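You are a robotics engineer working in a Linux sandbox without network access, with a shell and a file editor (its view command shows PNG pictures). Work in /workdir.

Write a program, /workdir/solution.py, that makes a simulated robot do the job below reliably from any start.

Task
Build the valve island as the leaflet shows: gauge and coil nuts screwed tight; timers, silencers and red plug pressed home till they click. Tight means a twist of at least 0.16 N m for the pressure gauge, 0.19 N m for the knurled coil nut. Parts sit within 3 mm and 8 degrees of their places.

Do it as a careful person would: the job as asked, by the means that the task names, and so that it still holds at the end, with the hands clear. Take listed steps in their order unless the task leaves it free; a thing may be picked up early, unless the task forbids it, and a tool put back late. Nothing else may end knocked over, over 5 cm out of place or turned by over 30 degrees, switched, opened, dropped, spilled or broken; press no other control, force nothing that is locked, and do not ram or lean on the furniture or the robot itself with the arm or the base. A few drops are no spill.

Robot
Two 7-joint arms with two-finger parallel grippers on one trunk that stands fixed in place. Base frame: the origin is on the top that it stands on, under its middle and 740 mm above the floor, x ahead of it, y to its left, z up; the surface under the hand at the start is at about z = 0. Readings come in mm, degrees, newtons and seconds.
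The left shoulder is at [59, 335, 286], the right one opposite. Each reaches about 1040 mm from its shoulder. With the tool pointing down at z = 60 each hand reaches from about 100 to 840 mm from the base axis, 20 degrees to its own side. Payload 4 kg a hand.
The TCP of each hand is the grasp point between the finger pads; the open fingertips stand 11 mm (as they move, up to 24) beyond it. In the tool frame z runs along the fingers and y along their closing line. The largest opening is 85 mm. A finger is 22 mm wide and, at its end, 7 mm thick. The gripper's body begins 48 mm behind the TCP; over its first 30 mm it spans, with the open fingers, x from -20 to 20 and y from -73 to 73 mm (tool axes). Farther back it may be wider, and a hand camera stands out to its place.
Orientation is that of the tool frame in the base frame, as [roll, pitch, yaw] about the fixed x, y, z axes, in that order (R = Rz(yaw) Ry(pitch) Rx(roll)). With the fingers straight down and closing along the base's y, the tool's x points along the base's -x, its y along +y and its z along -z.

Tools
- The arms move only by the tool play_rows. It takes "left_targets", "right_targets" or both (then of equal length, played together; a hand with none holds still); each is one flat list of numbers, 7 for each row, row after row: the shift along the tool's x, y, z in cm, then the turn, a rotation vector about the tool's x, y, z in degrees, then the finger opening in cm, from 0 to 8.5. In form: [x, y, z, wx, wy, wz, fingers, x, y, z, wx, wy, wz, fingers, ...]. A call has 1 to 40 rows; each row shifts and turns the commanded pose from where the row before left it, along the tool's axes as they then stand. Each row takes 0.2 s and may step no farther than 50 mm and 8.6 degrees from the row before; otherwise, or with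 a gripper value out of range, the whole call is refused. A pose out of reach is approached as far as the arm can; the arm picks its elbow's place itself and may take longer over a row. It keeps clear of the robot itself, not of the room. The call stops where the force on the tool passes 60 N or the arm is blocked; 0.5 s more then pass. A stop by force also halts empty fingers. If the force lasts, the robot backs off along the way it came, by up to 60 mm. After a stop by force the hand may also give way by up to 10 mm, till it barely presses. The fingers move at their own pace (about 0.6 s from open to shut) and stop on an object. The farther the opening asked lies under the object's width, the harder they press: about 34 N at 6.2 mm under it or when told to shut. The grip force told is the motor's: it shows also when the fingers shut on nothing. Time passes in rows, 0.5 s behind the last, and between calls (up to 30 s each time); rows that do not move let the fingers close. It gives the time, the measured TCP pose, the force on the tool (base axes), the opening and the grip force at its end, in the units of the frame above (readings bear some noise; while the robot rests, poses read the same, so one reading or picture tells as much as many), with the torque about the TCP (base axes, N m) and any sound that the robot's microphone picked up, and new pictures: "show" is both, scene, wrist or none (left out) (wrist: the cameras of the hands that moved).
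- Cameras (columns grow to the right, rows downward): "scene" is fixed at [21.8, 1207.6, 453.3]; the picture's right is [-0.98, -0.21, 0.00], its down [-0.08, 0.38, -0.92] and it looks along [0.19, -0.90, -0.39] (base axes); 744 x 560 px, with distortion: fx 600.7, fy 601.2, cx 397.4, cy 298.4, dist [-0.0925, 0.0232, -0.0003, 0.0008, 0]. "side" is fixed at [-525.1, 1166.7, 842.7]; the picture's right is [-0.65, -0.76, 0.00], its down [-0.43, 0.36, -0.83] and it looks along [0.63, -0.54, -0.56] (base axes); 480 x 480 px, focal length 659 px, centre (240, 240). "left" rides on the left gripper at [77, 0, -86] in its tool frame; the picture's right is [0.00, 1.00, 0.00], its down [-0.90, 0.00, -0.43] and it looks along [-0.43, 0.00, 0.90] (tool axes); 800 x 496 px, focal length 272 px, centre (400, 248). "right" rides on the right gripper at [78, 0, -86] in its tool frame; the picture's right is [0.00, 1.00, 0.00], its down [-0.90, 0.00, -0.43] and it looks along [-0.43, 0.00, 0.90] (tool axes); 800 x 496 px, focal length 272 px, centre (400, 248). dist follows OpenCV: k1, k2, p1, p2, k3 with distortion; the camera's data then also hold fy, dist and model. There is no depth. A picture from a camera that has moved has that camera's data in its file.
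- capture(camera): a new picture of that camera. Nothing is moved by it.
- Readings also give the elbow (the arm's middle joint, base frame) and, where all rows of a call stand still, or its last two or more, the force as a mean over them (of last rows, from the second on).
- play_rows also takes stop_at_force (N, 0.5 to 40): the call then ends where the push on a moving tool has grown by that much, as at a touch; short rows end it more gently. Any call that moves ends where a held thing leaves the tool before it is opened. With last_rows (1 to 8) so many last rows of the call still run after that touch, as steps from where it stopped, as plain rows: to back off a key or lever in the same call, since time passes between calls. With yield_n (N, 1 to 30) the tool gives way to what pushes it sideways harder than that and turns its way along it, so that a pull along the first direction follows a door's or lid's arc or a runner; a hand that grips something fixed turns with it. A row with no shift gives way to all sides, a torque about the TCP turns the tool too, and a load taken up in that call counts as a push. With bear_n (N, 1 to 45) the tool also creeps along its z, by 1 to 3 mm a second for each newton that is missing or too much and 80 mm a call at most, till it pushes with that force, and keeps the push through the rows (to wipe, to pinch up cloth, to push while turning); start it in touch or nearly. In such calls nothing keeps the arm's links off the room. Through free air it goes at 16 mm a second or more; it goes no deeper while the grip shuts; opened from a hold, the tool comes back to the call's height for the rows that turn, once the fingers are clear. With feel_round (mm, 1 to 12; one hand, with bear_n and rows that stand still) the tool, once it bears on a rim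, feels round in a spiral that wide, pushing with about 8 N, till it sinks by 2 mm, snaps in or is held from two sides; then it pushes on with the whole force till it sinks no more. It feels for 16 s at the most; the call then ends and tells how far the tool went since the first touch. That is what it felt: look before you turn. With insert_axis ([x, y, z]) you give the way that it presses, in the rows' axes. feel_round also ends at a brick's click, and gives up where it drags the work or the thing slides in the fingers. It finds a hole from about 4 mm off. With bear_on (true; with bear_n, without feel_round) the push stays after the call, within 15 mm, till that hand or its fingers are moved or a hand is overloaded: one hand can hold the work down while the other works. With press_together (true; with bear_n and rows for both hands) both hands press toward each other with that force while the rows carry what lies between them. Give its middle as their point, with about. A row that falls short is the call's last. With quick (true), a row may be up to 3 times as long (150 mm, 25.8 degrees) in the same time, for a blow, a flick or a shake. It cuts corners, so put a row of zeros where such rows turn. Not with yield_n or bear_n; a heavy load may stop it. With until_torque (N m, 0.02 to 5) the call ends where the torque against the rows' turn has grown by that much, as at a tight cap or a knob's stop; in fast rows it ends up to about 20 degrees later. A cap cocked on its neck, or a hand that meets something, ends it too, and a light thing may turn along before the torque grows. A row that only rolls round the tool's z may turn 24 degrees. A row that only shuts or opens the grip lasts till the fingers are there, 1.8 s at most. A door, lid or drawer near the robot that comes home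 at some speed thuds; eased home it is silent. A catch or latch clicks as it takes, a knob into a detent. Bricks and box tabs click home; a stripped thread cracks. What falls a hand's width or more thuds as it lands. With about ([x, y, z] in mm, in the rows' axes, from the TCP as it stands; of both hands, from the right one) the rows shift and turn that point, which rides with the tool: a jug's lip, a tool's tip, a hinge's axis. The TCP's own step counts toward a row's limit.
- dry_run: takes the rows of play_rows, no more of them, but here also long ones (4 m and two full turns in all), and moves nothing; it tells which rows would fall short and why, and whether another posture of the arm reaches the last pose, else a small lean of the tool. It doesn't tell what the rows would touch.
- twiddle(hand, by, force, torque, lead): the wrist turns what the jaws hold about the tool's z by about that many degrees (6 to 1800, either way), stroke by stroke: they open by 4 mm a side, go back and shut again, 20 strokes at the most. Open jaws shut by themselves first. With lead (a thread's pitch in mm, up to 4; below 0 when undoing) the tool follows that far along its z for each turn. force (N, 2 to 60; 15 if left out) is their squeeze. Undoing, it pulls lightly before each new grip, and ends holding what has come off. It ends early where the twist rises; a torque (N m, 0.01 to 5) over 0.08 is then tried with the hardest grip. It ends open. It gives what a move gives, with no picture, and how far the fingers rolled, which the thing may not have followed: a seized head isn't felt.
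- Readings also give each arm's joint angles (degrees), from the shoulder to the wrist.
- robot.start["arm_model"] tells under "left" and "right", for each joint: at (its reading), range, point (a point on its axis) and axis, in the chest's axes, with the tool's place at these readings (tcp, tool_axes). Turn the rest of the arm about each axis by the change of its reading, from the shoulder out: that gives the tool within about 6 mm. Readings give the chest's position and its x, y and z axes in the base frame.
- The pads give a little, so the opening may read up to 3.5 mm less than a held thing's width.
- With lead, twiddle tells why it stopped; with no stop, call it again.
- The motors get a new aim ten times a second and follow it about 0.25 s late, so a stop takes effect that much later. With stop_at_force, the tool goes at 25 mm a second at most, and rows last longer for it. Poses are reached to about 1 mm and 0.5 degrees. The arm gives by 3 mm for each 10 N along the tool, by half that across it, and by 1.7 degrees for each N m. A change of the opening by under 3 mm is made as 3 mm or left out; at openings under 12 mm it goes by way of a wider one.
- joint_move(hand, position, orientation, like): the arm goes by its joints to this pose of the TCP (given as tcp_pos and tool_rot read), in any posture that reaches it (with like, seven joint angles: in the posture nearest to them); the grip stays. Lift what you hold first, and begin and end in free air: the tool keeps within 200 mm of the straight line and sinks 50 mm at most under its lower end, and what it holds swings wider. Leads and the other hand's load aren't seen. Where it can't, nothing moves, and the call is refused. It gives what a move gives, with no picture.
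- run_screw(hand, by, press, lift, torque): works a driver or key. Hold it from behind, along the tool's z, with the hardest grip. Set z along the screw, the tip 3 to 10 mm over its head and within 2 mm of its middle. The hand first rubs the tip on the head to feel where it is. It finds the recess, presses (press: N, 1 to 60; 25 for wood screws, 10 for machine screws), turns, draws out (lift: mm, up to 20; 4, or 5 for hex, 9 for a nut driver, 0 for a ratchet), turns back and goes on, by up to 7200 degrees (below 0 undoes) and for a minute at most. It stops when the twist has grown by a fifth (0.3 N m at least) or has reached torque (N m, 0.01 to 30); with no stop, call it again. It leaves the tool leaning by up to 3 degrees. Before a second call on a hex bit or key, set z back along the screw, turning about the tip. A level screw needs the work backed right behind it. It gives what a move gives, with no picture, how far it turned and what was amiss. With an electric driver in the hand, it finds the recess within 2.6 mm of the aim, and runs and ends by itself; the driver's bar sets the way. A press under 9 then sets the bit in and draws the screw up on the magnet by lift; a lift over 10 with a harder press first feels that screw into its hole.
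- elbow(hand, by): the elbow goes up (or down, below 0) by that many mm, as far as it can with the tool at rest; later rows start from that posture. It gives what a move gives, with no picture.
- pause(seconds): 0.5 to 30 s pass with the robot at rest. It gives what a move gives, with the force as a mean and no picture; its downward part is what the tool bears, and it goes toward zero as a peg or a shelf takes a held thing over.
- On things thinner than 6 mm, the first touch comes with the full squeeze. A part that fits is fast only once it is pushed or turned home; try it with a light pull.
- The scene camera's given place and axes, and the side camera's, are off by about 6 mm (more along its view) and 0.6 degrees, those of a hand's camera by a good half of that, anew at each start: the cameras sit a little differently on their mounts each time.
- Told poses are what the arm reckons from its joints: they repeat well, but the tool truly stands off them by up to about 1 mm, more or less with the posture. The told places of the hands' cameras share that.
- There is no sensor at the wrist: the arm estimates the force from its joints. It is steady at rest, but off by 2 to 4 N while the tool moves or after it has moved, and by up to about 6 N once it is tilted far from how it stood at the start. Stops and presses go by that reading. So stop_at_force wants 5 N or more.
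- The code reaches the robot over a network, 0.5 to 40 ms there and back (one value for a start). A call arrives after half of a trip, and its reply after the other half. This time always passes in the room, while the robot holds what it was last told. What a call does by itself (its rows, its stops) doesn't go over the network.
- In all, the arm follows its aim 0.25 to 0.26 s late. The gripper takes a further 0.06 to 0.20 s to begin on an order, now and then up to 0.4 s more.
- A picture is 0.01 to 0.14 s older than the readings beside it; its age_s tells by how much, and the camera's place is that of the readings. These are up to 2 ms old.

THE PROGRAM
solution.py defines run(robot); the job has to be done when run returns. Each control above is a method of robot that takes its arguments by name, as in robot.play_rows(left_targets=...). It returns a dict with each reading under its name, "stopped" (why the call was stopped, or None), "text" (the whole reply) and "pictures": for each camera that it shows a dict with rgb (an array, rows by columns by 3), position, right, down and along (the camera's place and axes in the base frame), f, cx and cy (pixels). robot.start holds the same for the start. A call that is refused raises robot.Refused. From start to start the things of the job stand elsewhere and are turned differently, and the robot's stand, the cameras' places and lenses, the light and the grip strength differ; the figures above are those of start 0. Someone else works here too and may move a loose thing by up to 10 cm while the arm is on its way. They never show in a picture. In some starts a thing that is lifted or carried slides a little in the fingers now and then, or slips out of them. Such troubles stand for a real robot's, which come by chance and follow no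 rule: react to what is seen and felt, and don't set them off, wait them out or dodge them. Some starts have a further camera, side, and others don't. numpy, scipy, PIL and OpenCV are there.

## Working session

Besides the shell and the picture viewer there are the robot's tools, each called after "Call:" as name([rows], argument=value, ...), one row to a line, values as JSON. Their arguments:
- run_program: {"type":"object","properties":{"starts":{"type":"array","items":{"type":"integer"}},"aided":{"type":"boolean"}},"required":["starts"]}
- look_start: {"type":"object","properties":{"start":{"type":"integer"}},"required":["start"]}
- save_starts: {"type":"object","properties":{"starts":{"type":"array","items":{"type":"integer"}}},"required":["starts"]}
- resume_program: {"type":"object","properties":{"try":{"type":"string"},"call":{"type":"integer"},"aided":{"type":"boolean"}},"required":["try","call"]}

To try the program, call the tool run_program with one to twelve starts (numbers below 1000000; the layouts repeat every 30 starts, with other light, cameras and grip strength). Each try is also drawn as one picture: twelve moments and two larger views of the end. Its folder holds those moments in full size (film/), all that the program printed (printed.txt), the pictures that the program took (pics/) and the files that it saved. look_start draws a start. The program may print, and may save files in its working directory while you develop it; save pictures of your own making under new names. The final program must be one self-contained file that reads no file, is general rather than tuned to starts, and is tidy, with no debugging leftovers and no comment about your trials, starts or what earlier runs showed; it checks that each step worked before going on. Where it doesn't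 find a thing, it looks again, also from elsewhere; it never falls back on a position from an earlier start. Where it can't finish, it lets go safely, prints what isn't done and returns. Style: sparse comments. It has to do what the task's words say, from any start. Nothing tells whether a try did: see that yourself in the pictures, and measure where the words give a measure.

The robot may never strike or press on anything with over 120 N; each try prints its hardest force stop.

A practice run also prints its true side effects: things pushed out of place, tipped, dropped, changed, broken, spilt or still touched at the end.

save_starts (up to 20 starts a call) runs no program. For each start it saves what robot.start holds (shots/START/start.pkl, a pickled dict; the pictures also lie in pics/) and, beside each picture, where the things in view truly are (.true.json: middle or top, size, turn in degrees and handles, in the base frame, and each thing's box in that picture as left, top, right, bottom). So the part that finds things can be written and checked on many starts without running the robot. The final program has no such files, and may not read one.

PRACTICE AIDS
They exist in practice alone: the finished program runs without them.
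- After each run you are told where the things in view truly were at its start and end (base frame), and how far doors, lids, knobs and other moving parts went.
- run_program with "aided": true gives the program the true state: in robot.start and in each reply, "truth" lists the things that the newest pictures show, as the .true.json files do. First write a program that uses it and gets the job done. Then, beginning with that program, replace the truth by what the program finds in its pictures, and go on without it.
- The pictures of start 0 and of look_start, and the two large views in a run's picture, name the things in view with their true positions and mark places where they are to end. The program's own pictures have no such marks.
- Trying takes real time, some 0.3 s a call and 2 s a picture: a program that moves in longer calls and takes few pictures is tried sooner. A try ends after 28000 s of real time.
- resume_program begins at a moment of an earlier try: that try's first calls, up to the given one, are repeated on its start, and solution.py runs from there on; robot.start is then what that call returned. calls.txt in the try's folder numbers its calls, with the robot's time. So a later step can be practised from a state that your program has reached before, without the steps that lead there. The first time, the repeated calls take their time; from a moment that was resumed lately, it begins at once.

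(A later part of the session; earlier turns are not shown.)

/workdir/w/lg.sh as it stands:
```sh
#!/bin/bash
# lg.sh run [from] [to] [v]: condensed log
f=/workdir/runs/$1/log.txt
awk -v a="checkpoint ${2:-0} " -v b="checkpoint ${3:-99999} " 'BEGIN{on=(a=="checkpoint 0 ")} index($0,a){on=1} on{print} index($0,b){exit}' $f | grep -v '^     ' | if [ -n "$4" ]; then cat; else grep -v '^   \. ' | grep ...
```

Call:
run_program(starts=[133,163,223,253,283,313,343,373], aided=true)

```text
start 133: the program ran to its end; ended at 677 s after 132 calls; force stops 0; side effects: none; picture: runs/041_start133/film.png
truly, at the start (base frame, mm): black solenoid coil middle [393.0, 192.0, 18.0], turned 11.0 degrees; black solenoid coil middle [241.0, -12.0, 18.0], turned -147.0 degrees; black solenoid coil middle [408.0, 390.0, 18.0], turned 28.0 degrees; bronze silencer middle [169.0, 340.0, 8.0], turned -41.0 degrees; bronze silencer middle [138.0, 302.0, 8.0], turned 86.0 degrees; red blanking plug middle [174.0, 94.0, 7.0], turned 175.0 degrees; pressure gauge middle [119.0, 119.0, 19.0], turned -48.0 degrees; knurled coil nut middle [84.0, 200.0, 7.0], turned 93.0 degrees; yellow cycle timer middle [288.0, 112.0, 15.0], turned 63.0 degrees; knurled coil nut middle [398.0, 111.0, 7.0], turned -55.0 degrees; yellow cycle timer middle [395.0, 5.0, 15.0], turned 67.0 degrees; knurled coil nut middle [287.0, 252.0, 7.0], turned 156.0 degrees; yellow cycle timer middle [57.0, 90.0, 15.0], turned -80.0 degrees; leaflet middle [564.0, 215.0, 133.0], turned -90.0 degrees; brass thumb nut middle [342.0, -100.0, 7.0], turned 180.0 degrees; brass anvil middle [281.0, -115.0, 8.0], turned -90.0 degrees
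truly, at the end (base frame, mm): black solenoid coil middle [393.0, 192.0, 18.0], turned 11.0 degrees; black solenoid coil middle [241.0, -12.0, 18.0], turned -147.0 degrees; black solenoid coil middle [408.0, 390.0, 18.0], turned 28.0 degrees; bronze silencer middle [335.0, 22.0, 8.0], turned -120.0 degrees; bronze silencer middle [138.0, 302.0, 8.0], turned 86.0 degrees; red blanking plug middle [174.0, 94.0, 7.0], turned 175.0 degrees; pressure gauge middle [119.0, 119.0, 19.0], turned -48.0 degrees; knurled coil nut middle [84.0, 200.0, 7.0], turned 93.0 degrees; yellow cycle timer middle [288.0, 112.0, 15.0], turned 63.0 degrees; knurled coil nut middle [398.0, 111.0, 7.0], turned -55.0 degrees; yellow cycle timer middle [395.0, 5.0, 15.0], turned 67.0 degrees; knurled coil nut middle [287.0, 252.0, 7.0], turned 156.0 degrees; yellow cycle timer middle [57.0, 90.0, 15.0], turned -80.0 degrees; small green gauge cup middle [342.0, -546.0, 38.0], turned -90.0 degrees; clamp sleeve middle [264.0, -580.0, 30.0], turned -90.0 degrees; leaflet middle [564.0, -390.0, 133.0], turned -90.0 degrees
Trying again: there is no way to take the silencer where it lies.
Trying again: there is no way to take the silencer where it lies.
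Trying again: there is no way to take the silencer where it lies.
Trying again: the right hand didn't get to its place.
Trying again: there is no way to take the silencer where it lies.
Trying again: there is no way to take the silencer where it lies.
Trying again: there is no way to take the silencer where it lies.
Trying again: there is no way to take the silencer where it lies.
Trying again: there is no way to take the silencer where it lies.
Trying again: there is no way to take the silencer where it lies.
Trying again: there is no way to take the silencer where it lies.
Trying again: there is no way to take the silencer where it lies.
Trying again: there is no way to take the silencer where it lies.
Not done: 1 of 1, pressure gauge.
Not done: 3 of 3, coil.
Not done: 3 of 3, coil nut.
Not done: 3 of 3, timer.
Not done: 2 of 2, silencer.
Not done: 1 of 1, red plug.

start 163: the program ran to its end; ended at 247 s after 69 calls; force stops 0; side effects: none; picture: runs/041_start163/film.png
truly, at the start (base frame, mm): black solenoid coil middle [393.0, 192.0, 18.0], turned 11.0 degrees; black solenoid coil middle [241.0, -12.0, 18.0], turned -147.0 degrees; black solenoid coil middle [408.0, 390.0, 18.0], turned 28.0 degrees; bronze silencer middle [169.0, 340.0, 8.0], turned -41.0 degrees; bronze silencer middle [138.0, 302.0, 8.0], turned 86.0 degrees; red blanking plug middle [174.0, 94.0, 7.0], turned 175.0 degrees; pressure gauge middle [119.0, 119.0, 19.0], turned -48.0 degrees; knurled coil nut middle [84.0, 200.0, 7.0], turned 93.0 degrees; yellow cycle timer middle [288.0, 112.0, 15.0], turned 63.0 degrees; knurled coil nut middle [398.0, 111.0, 7.0], turned -55.0 degrees; yellow cycle timer middle [395.0, 5.0, 15.0], turned 67.0 degrees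; knurled coil nut middle [287.0, 252.0, 7.0], turned 156.0 degrees; yellow cycle timer middle [57.0, 90.0, 15.0], turned -80.0 degrees; leaflet middle [564.0, 215.0, 133.0], turned -90.0 degrees; brass thumb nut middle [342.0, -100.0, 7.0], turned 180.0 degrees; datum ball middle [342.0, -162.0, 22.0], turned 180.0 degrees
truly, at the end (base frame, mm): black solenoid coil middle [393.0, 192.0, 18.0], turned 11.0 degrees; black solenoid coil middle [241.0, -12.0, 18.0], turned -147.0 degrees; black solenoid coil middle [408.0, 390.0, 18.0], turned 28.0 degrees; bronze silencer middle [169.0, 340.0, 8.0], turned -41.0 degrees; bronze silencer middle [286.0, 53.0, 8.0], turned 89.0 degrees; red blanking plug middle [174.0, 94.0, 7.0], turned 175.0 degrees; pressure gauge middle [119.0, 119.0, 19.0], turned -48.0 degrees; knurled coil nut middle [84.0, 200.0, 7.0], turned 93.0 degrees; yellow cycle timer middle [288.0, 112.0, 15.0], turned 63.0 degrees; knurled coil nut middle [398.0, 111.0, 7.0], turned -55.0 degrees; yellow cycle timer middle [395.0, 5.0, 15.0], turned 67.0 degrees; knurled coil nut middle [287.0, 252.0, 7.0], turned 156.0 degrees; yellow cycle timer middle [57.0, 90.0, 15.0], turned -80.0 degrees; small green gauge cup middle [342.0, -546.0, 38.0], turned -90.0 degrees; clamp sleeve middle [264.0, -580.0, 30.0], turned -90.0 degrees; leaflet middle [564.0, -390.0, 133.0], turned -90.0 degrees
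Trying again: the silencer isn't between the fingers.
Not done: 1 of 1, pressure gauge.
Not done: 3 of 3, coil.
Not done: 3 of 3, coil nut.
Not done: 3 of 3, timer.
Not done: 2 of 2, silencer.
Not done: 1 of 1, red plug.

start 223: the program ran to its end; ended at 175 s after 53 calls; force stops 0; side effects: none; picture: runs/041_start223/film.png
truly, at the start (base frame, mm): black solenoid coil middle [393.0, 192.0, 18.0], turned 11.0 degrees; black solenoid coil middle [241.0, -12.0, 18.0], turned -147.0 degrees; black solenoid coil middle [408.0, 390.0, 18.0], turned 28.0 degrees; bronze silencer middle [169.0, 340.0, 8.0], turned -41.0 degrees; bronze silencer middle [138.0, 302.0, 8.0], turned 86.0 degrees; red blanking plug middle [174.0, 94.0, 7.0], turned 175.0 degrees; pressure gauge middle [119.0, 119.0, 19.0], turned -48.0 degrees; knurled coil nut middle [84.0, 200.0, 7.0], turned 93.0 degrees; yellow cycle timer middle [288.0, 112.0, 15.0], turned 63.0 degrees; knurled coil nut middle [398.0, 111.0, 7.0], turned -55.0 degrees; yellow cycle timer middle [395.0, 5.0, 15.0], turned 67.0 degrees; knurled coil nut middle [287.0, 252.0, 7.0], turned 156.0 degrees; yellow cycle timer middle [57.0, 90.0, 15.0], turned -80.0 degrees; brass thumb nut middle [342.0, -100.0, 7.0], turned 180.0 degrees; leaflet middle [564.0, 215.0, 133.0], turned -90.0 degrees; brass anvil middle [281.0, -115.0, 8.0], turned -90.0 degrees
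truly, at the end (base frame, mm): black solenoid coil middle [393.0, 192.0, 18.0], turned 11.0 degrees; black solenoid coil middle [241.0, -12.0, 18.0], turned -147.0 degrees; black solenoid coil middle [408.0, 390.0, 18.0], turned 28.0 degrees; bronze silencer middle [169.0, 340.0, 8.0], turned -41.0 degrees; bronze silencer middle [305.0, 0.0, 8.0], turned 180.0 degrees; red blanking plug middle [174.0, 94.0, 7.0], turned 175.0 degrees; pressure gauge middle [119.0, 119.0, 19.0], turned -48.0 degrees; knurled coil nut middle [84.0, 200.0, 7.0], turned 93.0 degrees; yellow cycle timer middle [288.0, 112.0, 15.0], turned 63.0 degrees; knurled coil nut middle [398.0, 111.0, 7.0], turned -55.0 degrees; yellow cycle timer middle [395.0, 5.0, 15.0], turned 67.0 degrees; knurled coil nut middle [287.0, 252.0, 7.0], turned 156.0 degrees; yellow cycle timer middle [57.0, 90.0, 15.0], turned -80.0 degrees; small green gauge cup middle [342.0, -546.0, 38.0], turned -90.0 degrees; clamp sleeve middle [264.0, -580.0, 30.0], turned -90.0 degrees; leaflet middle [564.0, -390.0, 133.0], turned -90.0 degrees
Trying again: the silencer isn't between the fingers.
Not done: 1 of 1, pressure gauge.
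Not done: 3 of 3, coil.
Not done: 3 of 3, coil nut.
Not done: 3 of 3, timer.
Not done: 2 of 2, silencer.
Not done: 1 of 1, red plug.

start 253: the program ran to its end; ended at 773 s after 193 calls; force stops 0; side effects: none; picture: runs/041_start253/film.png
truly, at the start (base frame, mm): black solenoid coil middle [393.0, 192.0, 18.0], turned 11.0 degrees; black solenoid coil middle [241.0, -12.0, 18.0], turned -147.0 degrees; black solenoid coil middle [408.0, 390.0, 18.0], turned 28.0 degrees; bronze silencer middle [169.0, 340.0, 8.0], turned -41.0 degrees; bronze silencer middle [138.0, 302.0, 8.0], turned 86.0 degrees; red blanking plug middle [174.0, 94.0, 7.0], turned 175.0 degrees; pressure gauge middle [119.0, 119.0, 19.0], turned -48.0 degrees; knurled coil nut middle [84.0, 200.0, 7.0], turned 93.0 degrees; yellow cycle timer middle [288.0, 112.0, 15.0], turned 63.0 degrees; knurled coil nut middle [398.0, 111.0, 7.0], turned -55.0 degrees; yellow cycle timer middle [395.0, 5.0, 15.0], turned 67.0 degrees; knurled coil nut middle [287.0, 252.0, 7.0], turned 156.0 degrees; yellow cycle timer middle [57.0, 90.0, 15.0], turned -80.0 degrees; brass thumb nut middle [342.0, -100.0, 7.0], turned 180.0 degrees; brass anvil middle [281.0, -115.0, 8.0], turned -90.0 degrees; datum ball middle [342.0, -162.0, 22.0], turned 180.0 degrees
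truly, at the end (base frame, mm): black solenoid coil middle [393.0, 192.0, 18.0], turned 11.0 degrees; black solenoid coil middle [241.0, -12.0, 18.0], turned -147.0 degrees; black solenoid coil middle [408.0, 390.0, 18.0], turned 28.0 degrees; bronze silencer middle [169.0, 340.0, 8.0], turned -41.0 degrees; bronze silencer middle [325.0, -30.0, 8.0], turned -150.0 degrees; red blanking plug middle [174.0, 94.0, 7.0], turned 175.0 degrees; pressure gauge middle [119.0, 119.0, 19.0], turned -48.0 degrees; knurled coil nut middle [84.0, 200.0, 7.0], turned 93.0 degrees; yellow cycle timer middle [288.0, 112.0, 15.0], turned 63.0 degrees; knurled coil nut middle [398.0, 111.0, 7.0], turned -55.0 degrees; yellow cycle timer middle [395.0, 5.0, 15.0], turned 67.0 degrees; knurled coil nut middle [287.0, 252.0, 7.0], turned 156.0 degrees; yellow cycle timer middle [57.0, 90.0, 15.0], turned -80.0 degrees; small green gauge cup middle [342.0, -546.0, 38.0], turned -90.0 degrees; clamp sleeve middle [264.0, -580.0, 30.0], turned -90.0 degrees; leaflet middle [564.0, -390.0, 133.0], turned -90.0 degrees
Trying again: the silencer isn't between the fingers.
Trying again: the silencer can't be reached: the fingers met something.
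Trying again: the right hand didn't get to its place.
Trying again: the silencer can't be reached: the fingers met something.
Trying again: the silencer can't be reached: the fingers met something.
Trying again: the silencer can't be reached: the fingers met something.
Trying again: the right hand didn't get to its place.
Trying again: the silencer can't be reached: the fingers met something.
Trying again: the silencer can't be reached: the fingers met something.
Trying again: the right hand didn't get to its place.
Not done: 1 of 1, pressure gauge.
Not done: 3 of 3, coil.
Not done: 3 of 3, coil nut.
Not done: 3 of 3, timer.
Not done: 2 of 2, silencer.
Not done: 1 of 1, red plug.

start 283: the program ran to its end; ended at 185 s after 47 calls; force stops 0; side effects: none; picture: runs/041_start283/film.png
truly, at the start (base frame, mm): black solenoid coil middle [393.0, 192.0, 18.0], turned 11.0 degrees; black solenoid coil middle [241.0, -12.0, 18.0], turned -147.0 degrees; black solenoid coil middle [408.0, 390.0, 18.0], turned 28.0 degrees; bronze silencer middle [169.0, 340.0, 8.0], turned -41.0 degrees; bronze silencer middle [138.0, 302.0, 8.0], turned 86.0 degrees; red blanking plug middle [174.0, 94.0, 7.0], turned 175.0 degrees; pressure gauge middle [119.0, 119.0, 19.0], turned -48.0 degrees; knurled coil nut middle [84.0, 200.0, 7.0], turned 93.0 degrees; yellow cycle timer middle [288.0, 112.0, 15.0], turned 63.0 degrees; knurled coil nut middle [398.0, 111.0, 7.0], turned -55.0 degrees; yellow cycle timer middle [395.0, 5.0, 15.0], turned 67.0 degrees; knurled coil nut middle [287.0, 252.0, 7.0], turned 156.0 degrees; yellow cycle timer middle [57.0, 90.0, 15.0], turned -80.0 degrees; brass thumb nut middle [342.0, -100.0, 7.0], turned 180.0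 degrees; leaflet middle [564.0, 215.0, 133.0], turned -90.0 degrees; brass anvil middle [281.0, -115.0, 8.0], turned -90.0 degrees
truly, at the end (base frame, mm): black solenoid coil middle [393.0, 192.0, 18.0], turned 11.0 degrees; black solenoid coil middle [241.0, -12.0, 18.0], turned -147.0 degrees; black solenoid coil middle [408.0, 390.0, 18.0], turned 28.0 degrees; bronze silencer middle [169.0, 340.0, 8.0], turned -41.0 degrees; bronze silencer middle [310.0, 0.0, 8.0], turned 179.0 degrees; red blanking plug middle [174.0, 94.0, 7.0], turned 175.0 degrees; pressure gauge middle [119.0, 119.0, 19.0], turned -48.0 degrees; knurled coil nut middle [84.0, 200.0, 7.0], turned 93.0 degrees; yellow cycle timer middle [288.0, 112.0, 15.0], turned 63.0 degrees; knurled coil nut middle [398.0, 111.0, 7.0], turned -55.0 degrees; yellow cycle timer middle [395.0, 5.0, 15.0], turned 67.0 degrees; knurled coil nut middle [287.0, 252.0, 7.0], turned 156.0 degrees; yellow cycle timer middle [57.0, 90.0, 15.0], turned -80.0 degrees; small green gauge cup middle [342.0, -546.0, 38.0], turned -90.0 degrees; clamp sleeve middle [264.0, -580.0, 30.0], turned -90.0 degrees; leaflet middle [564.0, -390.0, 133.0], turned -90.0 degrees
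Not done: 1 of 1, pressure gauge.
Not done: 3 of 3, coil.
Not done: 3 of 3, coil nut.
Not done: 3 of 3, timer.
Not done: 2 of 2, silencer.
Not done: 1 of 1, red plug.

start 313: the program ran to its end; ended at 845 s after 222 calls; force stops 0; side effects: none; picture: runs/041_start313/film.png
truly, at the start (base frame, mm): black solenoid coil middle [393.0, 192.0, 18.0], turned 11.0 degrees; black solenoid coil middle [241.0, -12.0, 18.0], turned -147.0 degrees; black solenoid coil middle [408.0, 390.0, 18.0], turned 28.0 degrees; bronze silencer middle [169.0, 340.0, 8.0], turned -41.0 degrees; bronze silencer middle [138.0, 302.0, 8.0], turned 86.0 degrees; red blanking plug middle [174.0, 94.0, 7.0], turned 175.0 degrees; pressure gauge middle [119.0, 119.0, 19.0], turned -48.0 degrees; knurled coil nut middle [84.0, 200.0, 7.0], turned 93.0 degrees; yellow cycle timer middle [288.0, 112.0, 15.0], turned 63.0 degrees; knurled coil nut middle [398.0, 111.0, 7.0], turned -55.0 degrees; yellow cycle timer middle [395.0, 5.0, 15.0], turned 67.0 degrees; knurled coil nut middle [287.0, 252.0, 7.0], turned 156.0 degrees; yellow cycle timer middle [57.0, 90.0, 15.0], turned -80.0 degrees; brass thumb nut middle [342.0, -100.0, 7.0], turned 180.0 degrees; leaflet middle [564.0, 215.0, 133.0], turned -90.0 degrees; brass anvil middle [281.0, -115.0, 8.0], turned -90.0 degrees
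truly, at the end (base frame, mm): black solenoid coil middle [393.0, 192.0, 18.0], turned 11.0 degrees; black solenoid coil middle [241.0, -12.0, 18.0], turned -147.0 degrees; black solenoid coil middle [408.0, 390.0, 18.0], turned 28.0 degrees; bronze silencer middle [169.0, 340.0, 8.0], turned -41.0 degrees; bronze silencer middle [60.0, 156.0, 25.0], turned -157.0 degrees; red blanking plug middle [174.0, 94.0, 7.0], turned 175.0 degrees; pressure gauge middle [119.0, 119.0, 19.0], turned -48.0 degrees; knurled coil nut middle [84.0, 200.0, 7.0], turned 93.0 degrees; yellow cycle timer middle [288.0, 112.0, 15.0], turned 63.0 degrees; knurled coil nut middle [398.0, 111.0, 7.0], turned -55.0 degrees; yellow cycle timer middle [395.0, 5.0, 15.0], turned 67.0 degrees; knurled coil nut middle [287.0, 252.0, 7.0], turned 156.0 degrees; yellow cycle timer middle [57.0, 90.0, 15.0], turned -80.0 degrees; small green gauge cup middle [342.0, -546.0, 38.0], turned -90.0 degrees; clamp sleeve middle [264.0, -580.0, 30.0], turned -90.0 degrees; leaflet middle [564.0, -390.0, 133.0], turned -90.0 degrees
Trying again: the right hand didn't get to its place.
Trying again: not every part has been seen.
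Trying again: not every part has been seen.
Trying again: not every part has been seen.
Trying again: not every part has been seen.
Trying again: not every part has been seen.
Trying again: not every part has been seen.
Not done: 1 of 1, pressure gauge.
Not done: 3 of 3, coil.
Not done: 3 of 3, coil nut.
Not done: 3 of 3, timer.
Not done: 2 of 2, silencer.
Not done: 1 of 1, red plug.

start 343: the program ran to its end; ended at 144 s after 41 calls; force stops 0; side effects: none; picture: runs/041_start343/film.png
truly, at the start (base frame, mm): black solenoid coil middle [393.0, 192.0, 18.0], turned 11.0 degrees; black solenoid coil middle [241.0, -12.0, 18.0], turned -147.0 degrees; black solenoid coil middle [408.0, 390.0, 18.0], turned 28.0 degrees; bronze silencer middle [169.0, 340.0, 8.0], turned -41.0 degrees; bronze silencer middle [138.0, 302.0, 8.0], turned 86.0 degrees; red blanking plug middle [174.0, 94.0, 7.0], turned 175.0 degrees; pressure gauge middle [119.0, 119.0, 19.0], turned -48.0 degrees; knurled coil nut middle [84.0, 200.0, 7.0], turned 93.0 degrees; yellow cycle timer middle [288.0, 112.0, 15.0], turned 63.0 degrees; knurled coil nut middle [398.0, 111.0, 7.0], turned -55.0 degrees; yellow cycle timer middle [395.0, 5.0, 15.0], turned 67.0 degrees; knurled coil nut middle [287.0, 252.0, 7.0], turned 156.0 degrees; yellow cycle timer middle [57.0, 90.0, 15.0], turned -80.0 degrees; brass thumb nut middle [342.0, -100.0, 7.0], turned 180.0 degrees; brass anvil middle [281.0, -115.0, 8.0], turned -90.0 degrees; leaflet middle [564.0, 215.0, 133.0], turned -90.0 degrees
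truly, at the end (base frame, mm): black solenoid coil middle [393.0, 192.0, 18.0], turned 11.0 degrees; black solenoid coil middle [241.0, -12.0, 18.0], turned -147.0 degrees; black solenoid coil middle [408.0, 390.0, 18.0], turned 28.0 degrees; bronze silencer middle [169.0, 340.0, 8.0], turned -41.0 degrees; bronze silencer middle [425.0, -53.0, 8.0], turned 85.0 degrees; red blanking plug middle [174.0, 94.0, 7.0], turned 175.0 degrees; pressure gauge middle [119.0, 119.0, 19.0], turned -48.0 degrees; knurled coil nut middle [84.0, 200.0, 7.0], turned 93.0 degrees; yellow cycle timer middle [288.0, 112.0, 15.0], turned 63.0 degrees; knurled coil nut middle [398.0, 111.0, 7.0], turned -55.0 degrees; yellow cycle timer middle [394.0, 6.0, 15.0], turned 66.0 degrees; knurled coil nut middle [287.0, 252.0, 7.0], turned 156.0 degrees; yellow cycle timer middle [57.0, 90.0, 15.0], turned -80.0 degrees; small green gauge cup middle [342.0, -546.0, 38.0], turned -90.0 degrees; clamp sleeve middle [264.0, -580.0, 30.0], turned -90.0 degrees; leaflet middle [564.0, -390.0, 133.0], turned -90.0 degrees
Trying again: the silencer slipped out of the fingers.
Not done: 1 of 1, pressure gauge.
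Not done: 3 of 3, coil.
Not done: 3 of 3, coil nut.
Not done: 3 of 3, timer.
Not done: 2 of 2, silencer.
Not done: 1 of 1, red plug.

start 373: the program ran to its end; ended at 488 s after 105 calls; force stops 0; side effects: none; picture: runs/041_start373/film.png
truly, at the start (base frame, mm): black solenoid coil middle [393.0, 192.0, 18.0], turned 11.0 degrees; black solenoid coil middle [241.0, -12.0, 18.0], turned -147.0 degrees; black solenoid coil middle [408.0, 390.0, 18.0], turned 28.0 degrees; bronze silencer middle [169.0, 340.0, 8.0], turned -41.0 degrees; bronze silencer middle [138.0, 302.0, 8.0], turned 86.0 degrees; red blanking plug middle [174.0, 94.0, 7.0], turned 175.0 degrees; pressure gauge middle [119.0, 119.0, 19.0], turned -48.0 degrees; knurled coil nut middle [84.0, 200.0, 7.0], turned 93.0 degrees; yellow cycle timer middle [288.0, 112.0, 15.0], turned 63.0 degrees; knurled coil nut middle [398.0, 111.0, 7.0], turned -55.0 degrees; yellow cycle timer middle [395.0, 5.0, 15.0], turned 67.0 degrees; knurled coil nut middle [287.0, 252.0, 7.0], turned 156.0 degrees; yellow cycle timer middle [57.0, 90.0, 15.0], turned -80.0 degrees; brass thumb nut middle [342.0, -100.0, 7.0], turned 180.0 degrees; leaflet middle [564.0, 215.0, 133.0], turned -90.0 degrees; brass anvil middle [281.0, -115.0, 8.0], turned -90.0 degrees
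truly, at the end (base frame, mm): black solenoid coil middle [393.0, 192.0, 18.0], turned 11.0 degrees; black solenoid coil middle [241.0, -12.0, 18.0], turned -147.0 degrees; black solenoid coil middle [408.0, 390.0, 18.0], turned 28.0 degrees; bronze silencer middle [169.0, 340.0, 8.0], turned -41.0 degrees; bronze silencer middle [138.0, 302.0, 8.0], turned 86.0 degrees; red blanking plug middle [174.0, 94.0, 7.0], turned 175.0 degrees; pressure gauge middle [119.0, 119.0, 19.0], turned -48.0 degrees; knurled coil nut middle [84.0, 200.0, 7.0], turned 93.0 degrees; yellow cycle timer middle [288.0, 112.0, 15.0], turned 63.0 degrees; knurled coil nut middle [398.0, 111.0, 7.0], turned -55.0 degrees; yellow cycle timer middle [395.0, 5.0, 15.0], turned 67.0 degrees; knurled coil nut middle [287.0, 252.0, 7.0], turned 156.0 degrees; yellow cycle timer middle [57.0, 90.0, 15.0], turned -80.0 degrees; small green gauge cup middle [342.0, -546.0, 38.0], turned -90.0 degrees; clamp sleeve middle [264.0, -580.0, 30.0], turned -90.0 degrees; leaflet middle [564.0, -390.0, 133.0], turned -90.0 degrees
solution.py:995: RuntimeWarning: Mean of empty slice.
  chosen = [length(points - points.mean(0)).argmax()]
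  ret = um.true_divide(
Trying again: attempt to get argmax of an empty sequence.
Trying again: attempt to get argmax of an empty sequence.
Trying again: attempt to get argmax of an empty sequence.
Trying again: attempt to get argmax of an empty sequence.
Trying again: attempt to get argmax of an empty sequence.
Trying again: attempt to get argmax of an empty sequence.
Trying again: attempt to get argmax of an empty sequence.
Trying again: attempt to get argmax of an empty sequence.
Trying again: attempt to get argmax of an empty sequence.
Trying again: attempt to get argmax of an empty sequence.
Trying again: attempt to get argmax of an empty sequence.
Trying again: attempt to get argmax of an empty sequence.
Trying again: attempt to get argmax of an empty sequence.
Trying again: attempt to get argmax of an empty sequence.
Not done: 1 of 1, pressure gauge.
Not done: 3 of 3, coil.
Not done: 3 of 3, coil nut.
Not done: 3 of 3, timer.
Not done: 2 of 2, silencer.
Not done: 1 of 1, red plug.
```

```bash
cd /workdir && grep -h calibrated runs/041_*/log.txt | cut -c1-200; grep -h calibrated runs/03[1-8]_*/log.txt runs/040*/log.txt | sed 's/calibrated <\[\([^]]*\)\].*/\1/' | awk -F, '{print $3}' | sort -n | tr '\n' ' '; echo; W=200 bash w/lg.sh 041_start373 | grep -v '^found\|^hemmed' | head -40
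```

```text
calibrated <[210.4, 215.2, -0.8] z[-0.0, 0.0, 1.0] x[1.0, 0.01, 0.0]> 0.33 [0.62,-0.91,0.79] [0.12,-0.09,-0.42] 0.54 [153.33,144.33,131.79]
calibrated <[210.2, 214.8, -0.1] z[-0.0, 0.0, 1.0] x[1.0, 0.0, 0.0]> 0.06 [1.12,-2.43,-3.75] [-0.21,0.02,-0.26] 0.66 [161.53,157.95,143.44]
calibrated <[210.6, 214.7, 0.2] z[0.0, 0.0, 1.0] x[1.0, -0.0, -0.0]> -0.14 [0.71,-0.81,-0.43] [0.04,0.08,-0.04] 0.63 [155.82,154.57,145.61]
calibrated <[209.8, 215.1, 0.2] z[-0.0, 0.0, 1.0] x[1.0, -0.01, 0.0]> -0.61 [0.21,2.93,2.44] [0.08,-0.05,0.46] 0.62 [164.1,156.56,144.59]
calibrated <[209.7, 214.8, 1.1] z[0.0, -0.0, 1.0] x[1.0, -0.0, -0.0]> -0.21 [-2.12,1.87,-3.53] [-0.24,0.1,0.4] 0.61 [133.56,134.42,122.23]
calibrated <[209.9, 215.1, -0.1] z[0.0, 0.0, 1.0] x[1.0, -0.0, -0.0]> -0.04 [-0.21,4.09,-1.22] [0.1,0.22,-0.11] 0.59 [129.33,129.88,124.95]
calibrated <[210.4, 215.1, -0.1] z[0.0, 0.0, 1.0] x[1.0, 0.0, -0.0]> 0.07 [-0.75,3.42,-8.49] [0.37,0.04,-0.21] 0.64 [142.35,142.22,129.73]
calibrated <[209.6, 214.1, -1.5] z[0.0, 0.0, 1.0] x[1.0, -0.0, -0.0]> -0.24 [-1.16,1.62,-2.27] [0.28,-0.7,0.22] 0.59 [165.64,144.4,127.74]
 -0.8  -0.6  -0.5  -0.5  -0.5  -0.4  -0.4  -0.4  -0.4  -0.3  -0.3  -0.3  -0.3  -0.2  -0.2  -0.2  -0.2  -0.1  -0.1  -0.1  -0.1  -0.1  -0.1  -0.1  -0.1  -0.0  -0.0  -0.0  -0.0  -0.0  -0.0  -0.0  -0.0  -0.0  -0.0  -0.0  -0.0  -0.0  -0.0  -0.0  -0.0  -0.0  -0.0  0.0  0.0  0.0  0.0  0.0  0.0  0.0  0.0  0.0  0.0  0.0  0.0  0.0  0.0  0.0  0.0  0.0  0.0  0.0  0.0  0.0  0.0  0.0  0.0  0.0  0.0  0.0  0.0  0.0  0.1  0.1  0.1  0.1  0.1  0.1  0.1  0.1  0.1  0.1  0.1  0.1  0.1  0.1  0.2  0.2  0.2  0.3  0.4  0.7  0.7  1.0 
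== checkpoint 0 fitted 0 cpu 0
manifold 3 0.18
manifold 5 0.12
manifold 0 0
manifold 4 0.64
  guesses [0.59,0.59,0.59,0.59,0.59,0.59,0.58,0.59,0.59,0.59,0.59,0.43]
calibrated <[209.6, 214.1, -1.5] z[0.0, 0.0, 1.0] x[1.0, -0.0, -0.0]> -0.24 [-1.16,1.62,-2.27] [0.28,-0.7,0.22] 0.59 [165.64,144.4,127.74]
== checkpoint 21 fitted 0 cpu 9
trouble Traceback (most recent call last):
  File "solution.py", line 1669, in persist
    if step():
  File "solution.py", line 1647, in make_way
    self.handle([part], to_seat=False)
    ~~~~~~~~~~~^^^^^^^^^^^^^^^^^^^^^^^
  File "solution.py", line 1615, in handle
    goal, seated = self.carry(self.fetch(parts) and to_seat)
  File "solution.py", line 1404, in fetch
    grip = self.planner(parts).pick(self.arm)
  File "solution.py", line 1091, in pick
    if consider(proper, 10, self.direct) > self.DETOUR and consider(proper, 10, self.detours[1]) > 2 * self.DETOUR:
    val = self.func(instance)
  File "solution.py", line 1047, in detours
    there, above = ({arm: self.stopping(arm, self.kind.grasps, self.kind.widths, drop).min(1) for arm in self.arms} for drop in (0, 4))
    ^^^^^^^^^^^^
  File "solution.py", line 1047, in <genexpr>
    there, above = ({arm: self.stopping(arm, self.kind.grasps, self.kind.widths, drop).min(1) for arm in self.arms} for drop in (0, 4))
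  File "solution.py", line 1036, in stopping
    return effort(arm, self.tools(shifted(self.stops, drop * Z), grasps), widths, self.relief) + 15 * drop
    val = self.func(instance)
  File "solution.py", line 1032, in stops
    return np.concatenate([shifted(lies, spot) for spot in self.spots])
    val = self.func(instance)
  File "solution.py", line 1025, in spots
    return spots[spread_out(spots, 20)]
  File "solution.py", line 995, in spread_out
    chosen = [length(points - points.mean(0)).argmax()]
ValueError: attempt to get argmax of an empty sequence
```

```bash
cd /workdir && W=200 bash w/lg.sh 041_start133 | grep -v '^found [^s]\|^hemmed [^s]\|^trouble\|Not done' | head -90
```

```text
== checkpoint 0 fitted 0 cpu 0
manifold 5 0.10
manifold 9 0.58
  guesses [0.54,0.54,0.54,0.54,0.54,0.54,0.54,0.54,0.54,0.54,0.54,0.54]
calibrated <[210.4, 215.2, -0.8] z[-0.0, 0.0, 1.0] x[1.0, 0.01, 0.0]> 0.33 [0.62,-0.91,0.79] [0.12,-0.09,-0.42] 0.54 [153.33,144.33,131.79]
== checkpoint 19 fitted 0 cpu 7
found silencer [168.89,338.53,7.8] <[150.3, 354.2, 7.8] z[0.76, -0.64, -0.0] x[-0.0, -0.0, 1.0]> 0.35
  rests 0:0.24 0:0.42 1:0.04
inspect silencer [140.11,301.45,7.8] [137.55,301.97,7.79] 0.42
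hemmed silencer [168.89,338.53,7.8] 19.82 20.48
hemmed silencer [137.55,301.97,7.8] 82.51 1004.53
pick right silencer [137.55,301.97,7.8] cost 147.11 <[139.3, 301.9, 31.7] z[-0.37, 0.07, -0.93] x[0.91, -0.17, -0.37]> [72.0,62.0,59.0,24.0,64.0,71.0] None 49 5
  rests 0:0.30 0:0.32 1:0.00
confirm silencer [0.79,-0.14,0.01] 0.76 0.32
pick right silencer [138.34,301.83,7.8] cost 182.42 <[136.1, 301.9, 31.7] z[-0.37, 0.02, -0.93] x[0.93, -0.04, -0.37]> [73.0,64.0,54.0,23.0,69.0,66.0] None 49 5
  rests 0:0.26 0:0.26 1:0.00
confirm silencer [-1.44,1.4,0.02] 1.75 0.26
pick right silencer [136.9,303.24,7.8] cost 1013.75 <[133.4, 325.0, 27.0] z[0.13, -0.72, -0.68] x[0.24, 0.69, -0.68]> [88.0,93.0,0.0,-12.0,133.0,4.0] None 15.40 10
!! Trying again: there is no way to take the silencer where it lies.
== checkpoint 44 fitted 0 cpu 88
hemmed silencer [168.89,338.53,7.8] 20.39 21.71
hemmed silencer [136.9,303.24,7.8] 1004.53 1004.53
pick right silencer [136.9,303.24,7.8] cost 1013.78 <[133.4, 325.0, 27.0] z[0.13, -0.72, -0.68] x[0.24, 0.69, -0.68]> [88.0,93.0,0.0,-12.0,133.0,4.0] None 15.40 10
!! Trying again: there is no way to take the silencer where it lies.
hemmed silencer [168.89,338.53,7.8] 20.39 21.71
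hemmed silencer [136.9,303.24,7.8] 1004.53 1004.53
pick right silencer [136.9,303.24,7.8] cost 1013.78 <[133.4, 325.0, 27.0] z[0.13, -0.72, -0.68] x[0.24, 0.69, -0.68]> [88.0,93.0,0.0,-12.0,133.0,4.0] None 15.40 10
!! Trying again: there is no way to take the silencer where it lies.
found silencer [168.04,338.68,8.43] <[149.5, 354.4, 6.9] z[0.76, -0.65, 0.06] x[-0.05, 0.04, 1.0]> 0.34
found silencer [138.05,303.37,7.8] <[136.6, 279.1, 7.8] z[0.06, 1.0, -0.0] x[0.0, -0.0, 1.0]> 0.27
hemmed silencer [168.04,338.68,8.43] 25.97 39.47
pick right silencer [168.04,338.68,8.43] cost 91.47 <[163.0, 342.9, 29.2] z[-0.2, 0.17, -0.97] x[0.74, -0.63, -0.26]> [75.0,62.0,58.0,17.0,54.0,107.0] None 16 5
  rests 0:0.40 0:0.41 1:0.05
confirm silencer [1.03,0.68,-0.05] 0.35 0.41
put False <[357.6, 13.7, 7.1] z[-0.87, 0.5, 0.0] x[0.0, -0.0, 1.0]> cost 58.31 <[340.7, 23.5, 28.5] z[0.28, -0.16, -0.95] x[-0.82, 0.47, -0.32]> [64.0,43.0,106.0,-32.0,36.0,-58.0]
   truth in hand [-0.0,-0.59,-0.28] 165.00 94
in hand [0.95,-0.12,-0.06] [-0.16,0.4,-0.47] [10.44,8.76,4.49,4.8,10.25,7.78] 
== checkpoint 83 fitted 0 cpu 241
hemmed silencer [138.05,303.37,7.8] 39.73 1004.53
pick right silencer [138.05,303.37,7.8] cost 104.75 <[135.9, 303.5, 31.7] z[-0.37, 0.02, -0.93] x[0.93, -0.06, -0.37]> [73.0,64.0,54.0,23.0,69.0,67.0] None 49 5
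!! Trying again: the right hand didn't get to its place.
== checkpoint 85 fitted 0 cpu 270
hemmed silencer [138.05,303.37,7.8] 89.73 1004.53
pick right silencer [138.05,303.37,7.8] cost 153.71 <[135.9, 303.5, 31.7] z[-0.37, 0.02, -0.93] x[0.93, -0.06, -0.37]> [73.0,64.0,54.0,23.0,69.0,67.0] None 49 5
  rests 0:0.42 0:0.43 1:0.00
confirm silencer [1.81,-2.69,-0.0] 0.09 0.43
pick right silencer [139.86,300.68,7.8] cost 1013.77 <[136.0, 322.4, 27.0] z[0.14, -0.72, -0.68] x[0.22, 0.69, -0.68]> [88.0,93.0,0.0,-13.0,132.0,3.0] None 15.40 10
!! Trying again: there is no way to take the silencer where it lies.
== checkpoint 88 fitted 0 cpu 301
hemmed silencer [139.86,300.68,7.8] 1004.53 1004.53
pick right silencer [139.86,300.68,7.8] cost 1013.79 <[136.0, 322.4, 27.0] z[0.14, -0.72, -0.68] x[0.22, 0.69, -0.68]> [88.0,93.0,0.0,-13.0,132.0,3.0] None 15.40 10
!! Trying again: there is no way to take the silencer where it lies.
hemmed silencer [139.86,300.68,7.8] 1004.53 1004.53
pick right silencer [139.86,300.68,7.8] cost 1013.79 <[136.0, 322.4, 27.0] z[0.14, -0.72, -0.68] x[0.22, 0.69, -0.68]> [88.0,93.0,0.0,-13.0,132.0,3.0] None 15.40 10
!! Trying again: there is no way to take the silencer where it lies.
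found silencer [137.2,302.01,7.8] <[135.9, 277.7, 7.8] z[0.05, 1.0, -0.0] x[0.0, -0.0, 1.0]> 0.39
found silencer [335.98,20.88,7.8] <[357.2, 9.0, 7.8] z[-0.87, 0.49, -0.0] x[-0.0, -0.0, 1.0]> 0.36
  rests 1:0.19 1:0.25 0:0.58 2:0.37
inspect coil nut [283.53,256.5,12.0] [288.38,252.23,6.97] 0.58
  rests 3:0.38 3:0.46 3:0.47 0:0.56 1:0.24 2:0.23
inspect timer [288.01,112.59,15.37] [287.63,112.31,15.07] 0.56
hemmed silencer [137.2,302.01,7.8] 89.15 1004.53
pick right silencer [137.2,302.01,7.8] cost 152.32 <[135.0, 302.1, 31.7] z[-0.37, 0.02, -0.93] x[0.93, -0.05, -0.37]> [73.0,64.0,55.0,23.0,69.0,66.0] None 49 5
  rests 0:0.41 0:0.41 1:0.00
confirm silencer [1.87,-0.58,0.01] 0.69 0.41
pick right silencer [139.08,301.43,7.8] cost 1013.76 <[135.4, 323.2, 27.0] z[0.14, -0.72, -0.68] x[0.23, 0.69, -0.68]> [88.0,93.0,0.0,-13.0,132.0,3.0] None 15.40 10
!! Trying again: there is no way to take the silencer where it lies.
== checkpoint 114 fitted 0 cpu 428
hemmed silencer [139.08,301.43,7.8] 1004.53 1004.53
pick right silencer [139.08,301.43,7.8] cost 1013.78 <[135.4, 323.2, 27.0] z[0.14, -0.72, -0.68] x[0.23, 0.69, -0.68]> [88.0,93.0,0.0,-13.0,132.0,3.0] None 15.40 10
!! Trying again: there is no way to take the silencer where it lies.
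hemmed silencer [139.08,301.43,7.8] 1004.53 1004.53
pick right silencer [139.08,301.43,7.8] cost 1013.78 <[135.4, 323.2, 27.0] z[0.14, -0.72, -0.68] x[0.23, 0.69, -0.68]> [88.0,93.0,0.0,-13.0,132.0,3.0] None 15.40 10
!! Trying again: there is no way to take the silencer where it lies.
found silencer [136.75,301.29,7.8] <[135.4, 277.0, 7.8] z[0.06, 1.0, 0.0] x[-0.0, 0.0, 1.0]> 0.40
found silencer [335.4,23.51,7.8] <[356.7, 11.7, 7.8] z[-0.88, 0.48, -0.0] x[-0.0, -0.0, 1.0]> 0.32
hemmed silencer [136.75,301.29,7.8] 130.84 1004.53
pick right silencer [136.75,301.29,7.8] cost 194.69 <[138.5, 301.2, 31.7] z[-0.37, 0.07, -0.93] x[0.91, -0.16, -0.37]> [73.0,62.0,59.0,24.0,64.0,71.0] None 49 5
  rests 0:0.35 0:0.36 1:0.00
confirm silencer [1.95,0.51,0.01] 0.25 0.36
pick right silencer [138.7,301.79,7.8] cost 242.97 <[136.5, 301.9, 31.7] z[-0.37, 0.02, -0.93] x[0.93, -0.06, -0.37]> [73.0,64.0,55.0,23.0,68.0,66.0] None 49 5
  rests 0:0.37 0:0.38 1:0.00
confirm silencer [2.27,-1.96,-0.01] 0.13 0.38
pick right silencer [140.97,299.83,7.8] cost 1013.77 <[137.2, 321.6, 27.0] z[0.14, -0.72, -0.68] x[0.23, 0.69, -0.68]> [88.0,93.0,0.0,-13.0,132.0,3.0] None 15.40 10
!! Trying again: there is no way to take the silencer where it lies.
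== checkpoint 131 fitted 0 cpu 514
hemmed silencer [140.97,299.83,7.8] 1004.53 1004.53
pick right silencer [140.97,299.83,7.8] cost 1013.79 <[137.2, 321.6, 27.0] z[0.14, -0.72, -0.68] x[0.23, 0.69, -0.68]> [88.0,93.0,0.0,-13.0,132.0,3.0] None 15.40 10
!! Trying again: there is no way to take the silencer where it lies.
hemmed silencer [140.97,299.83,7.8] 1004.53 1004.53
```

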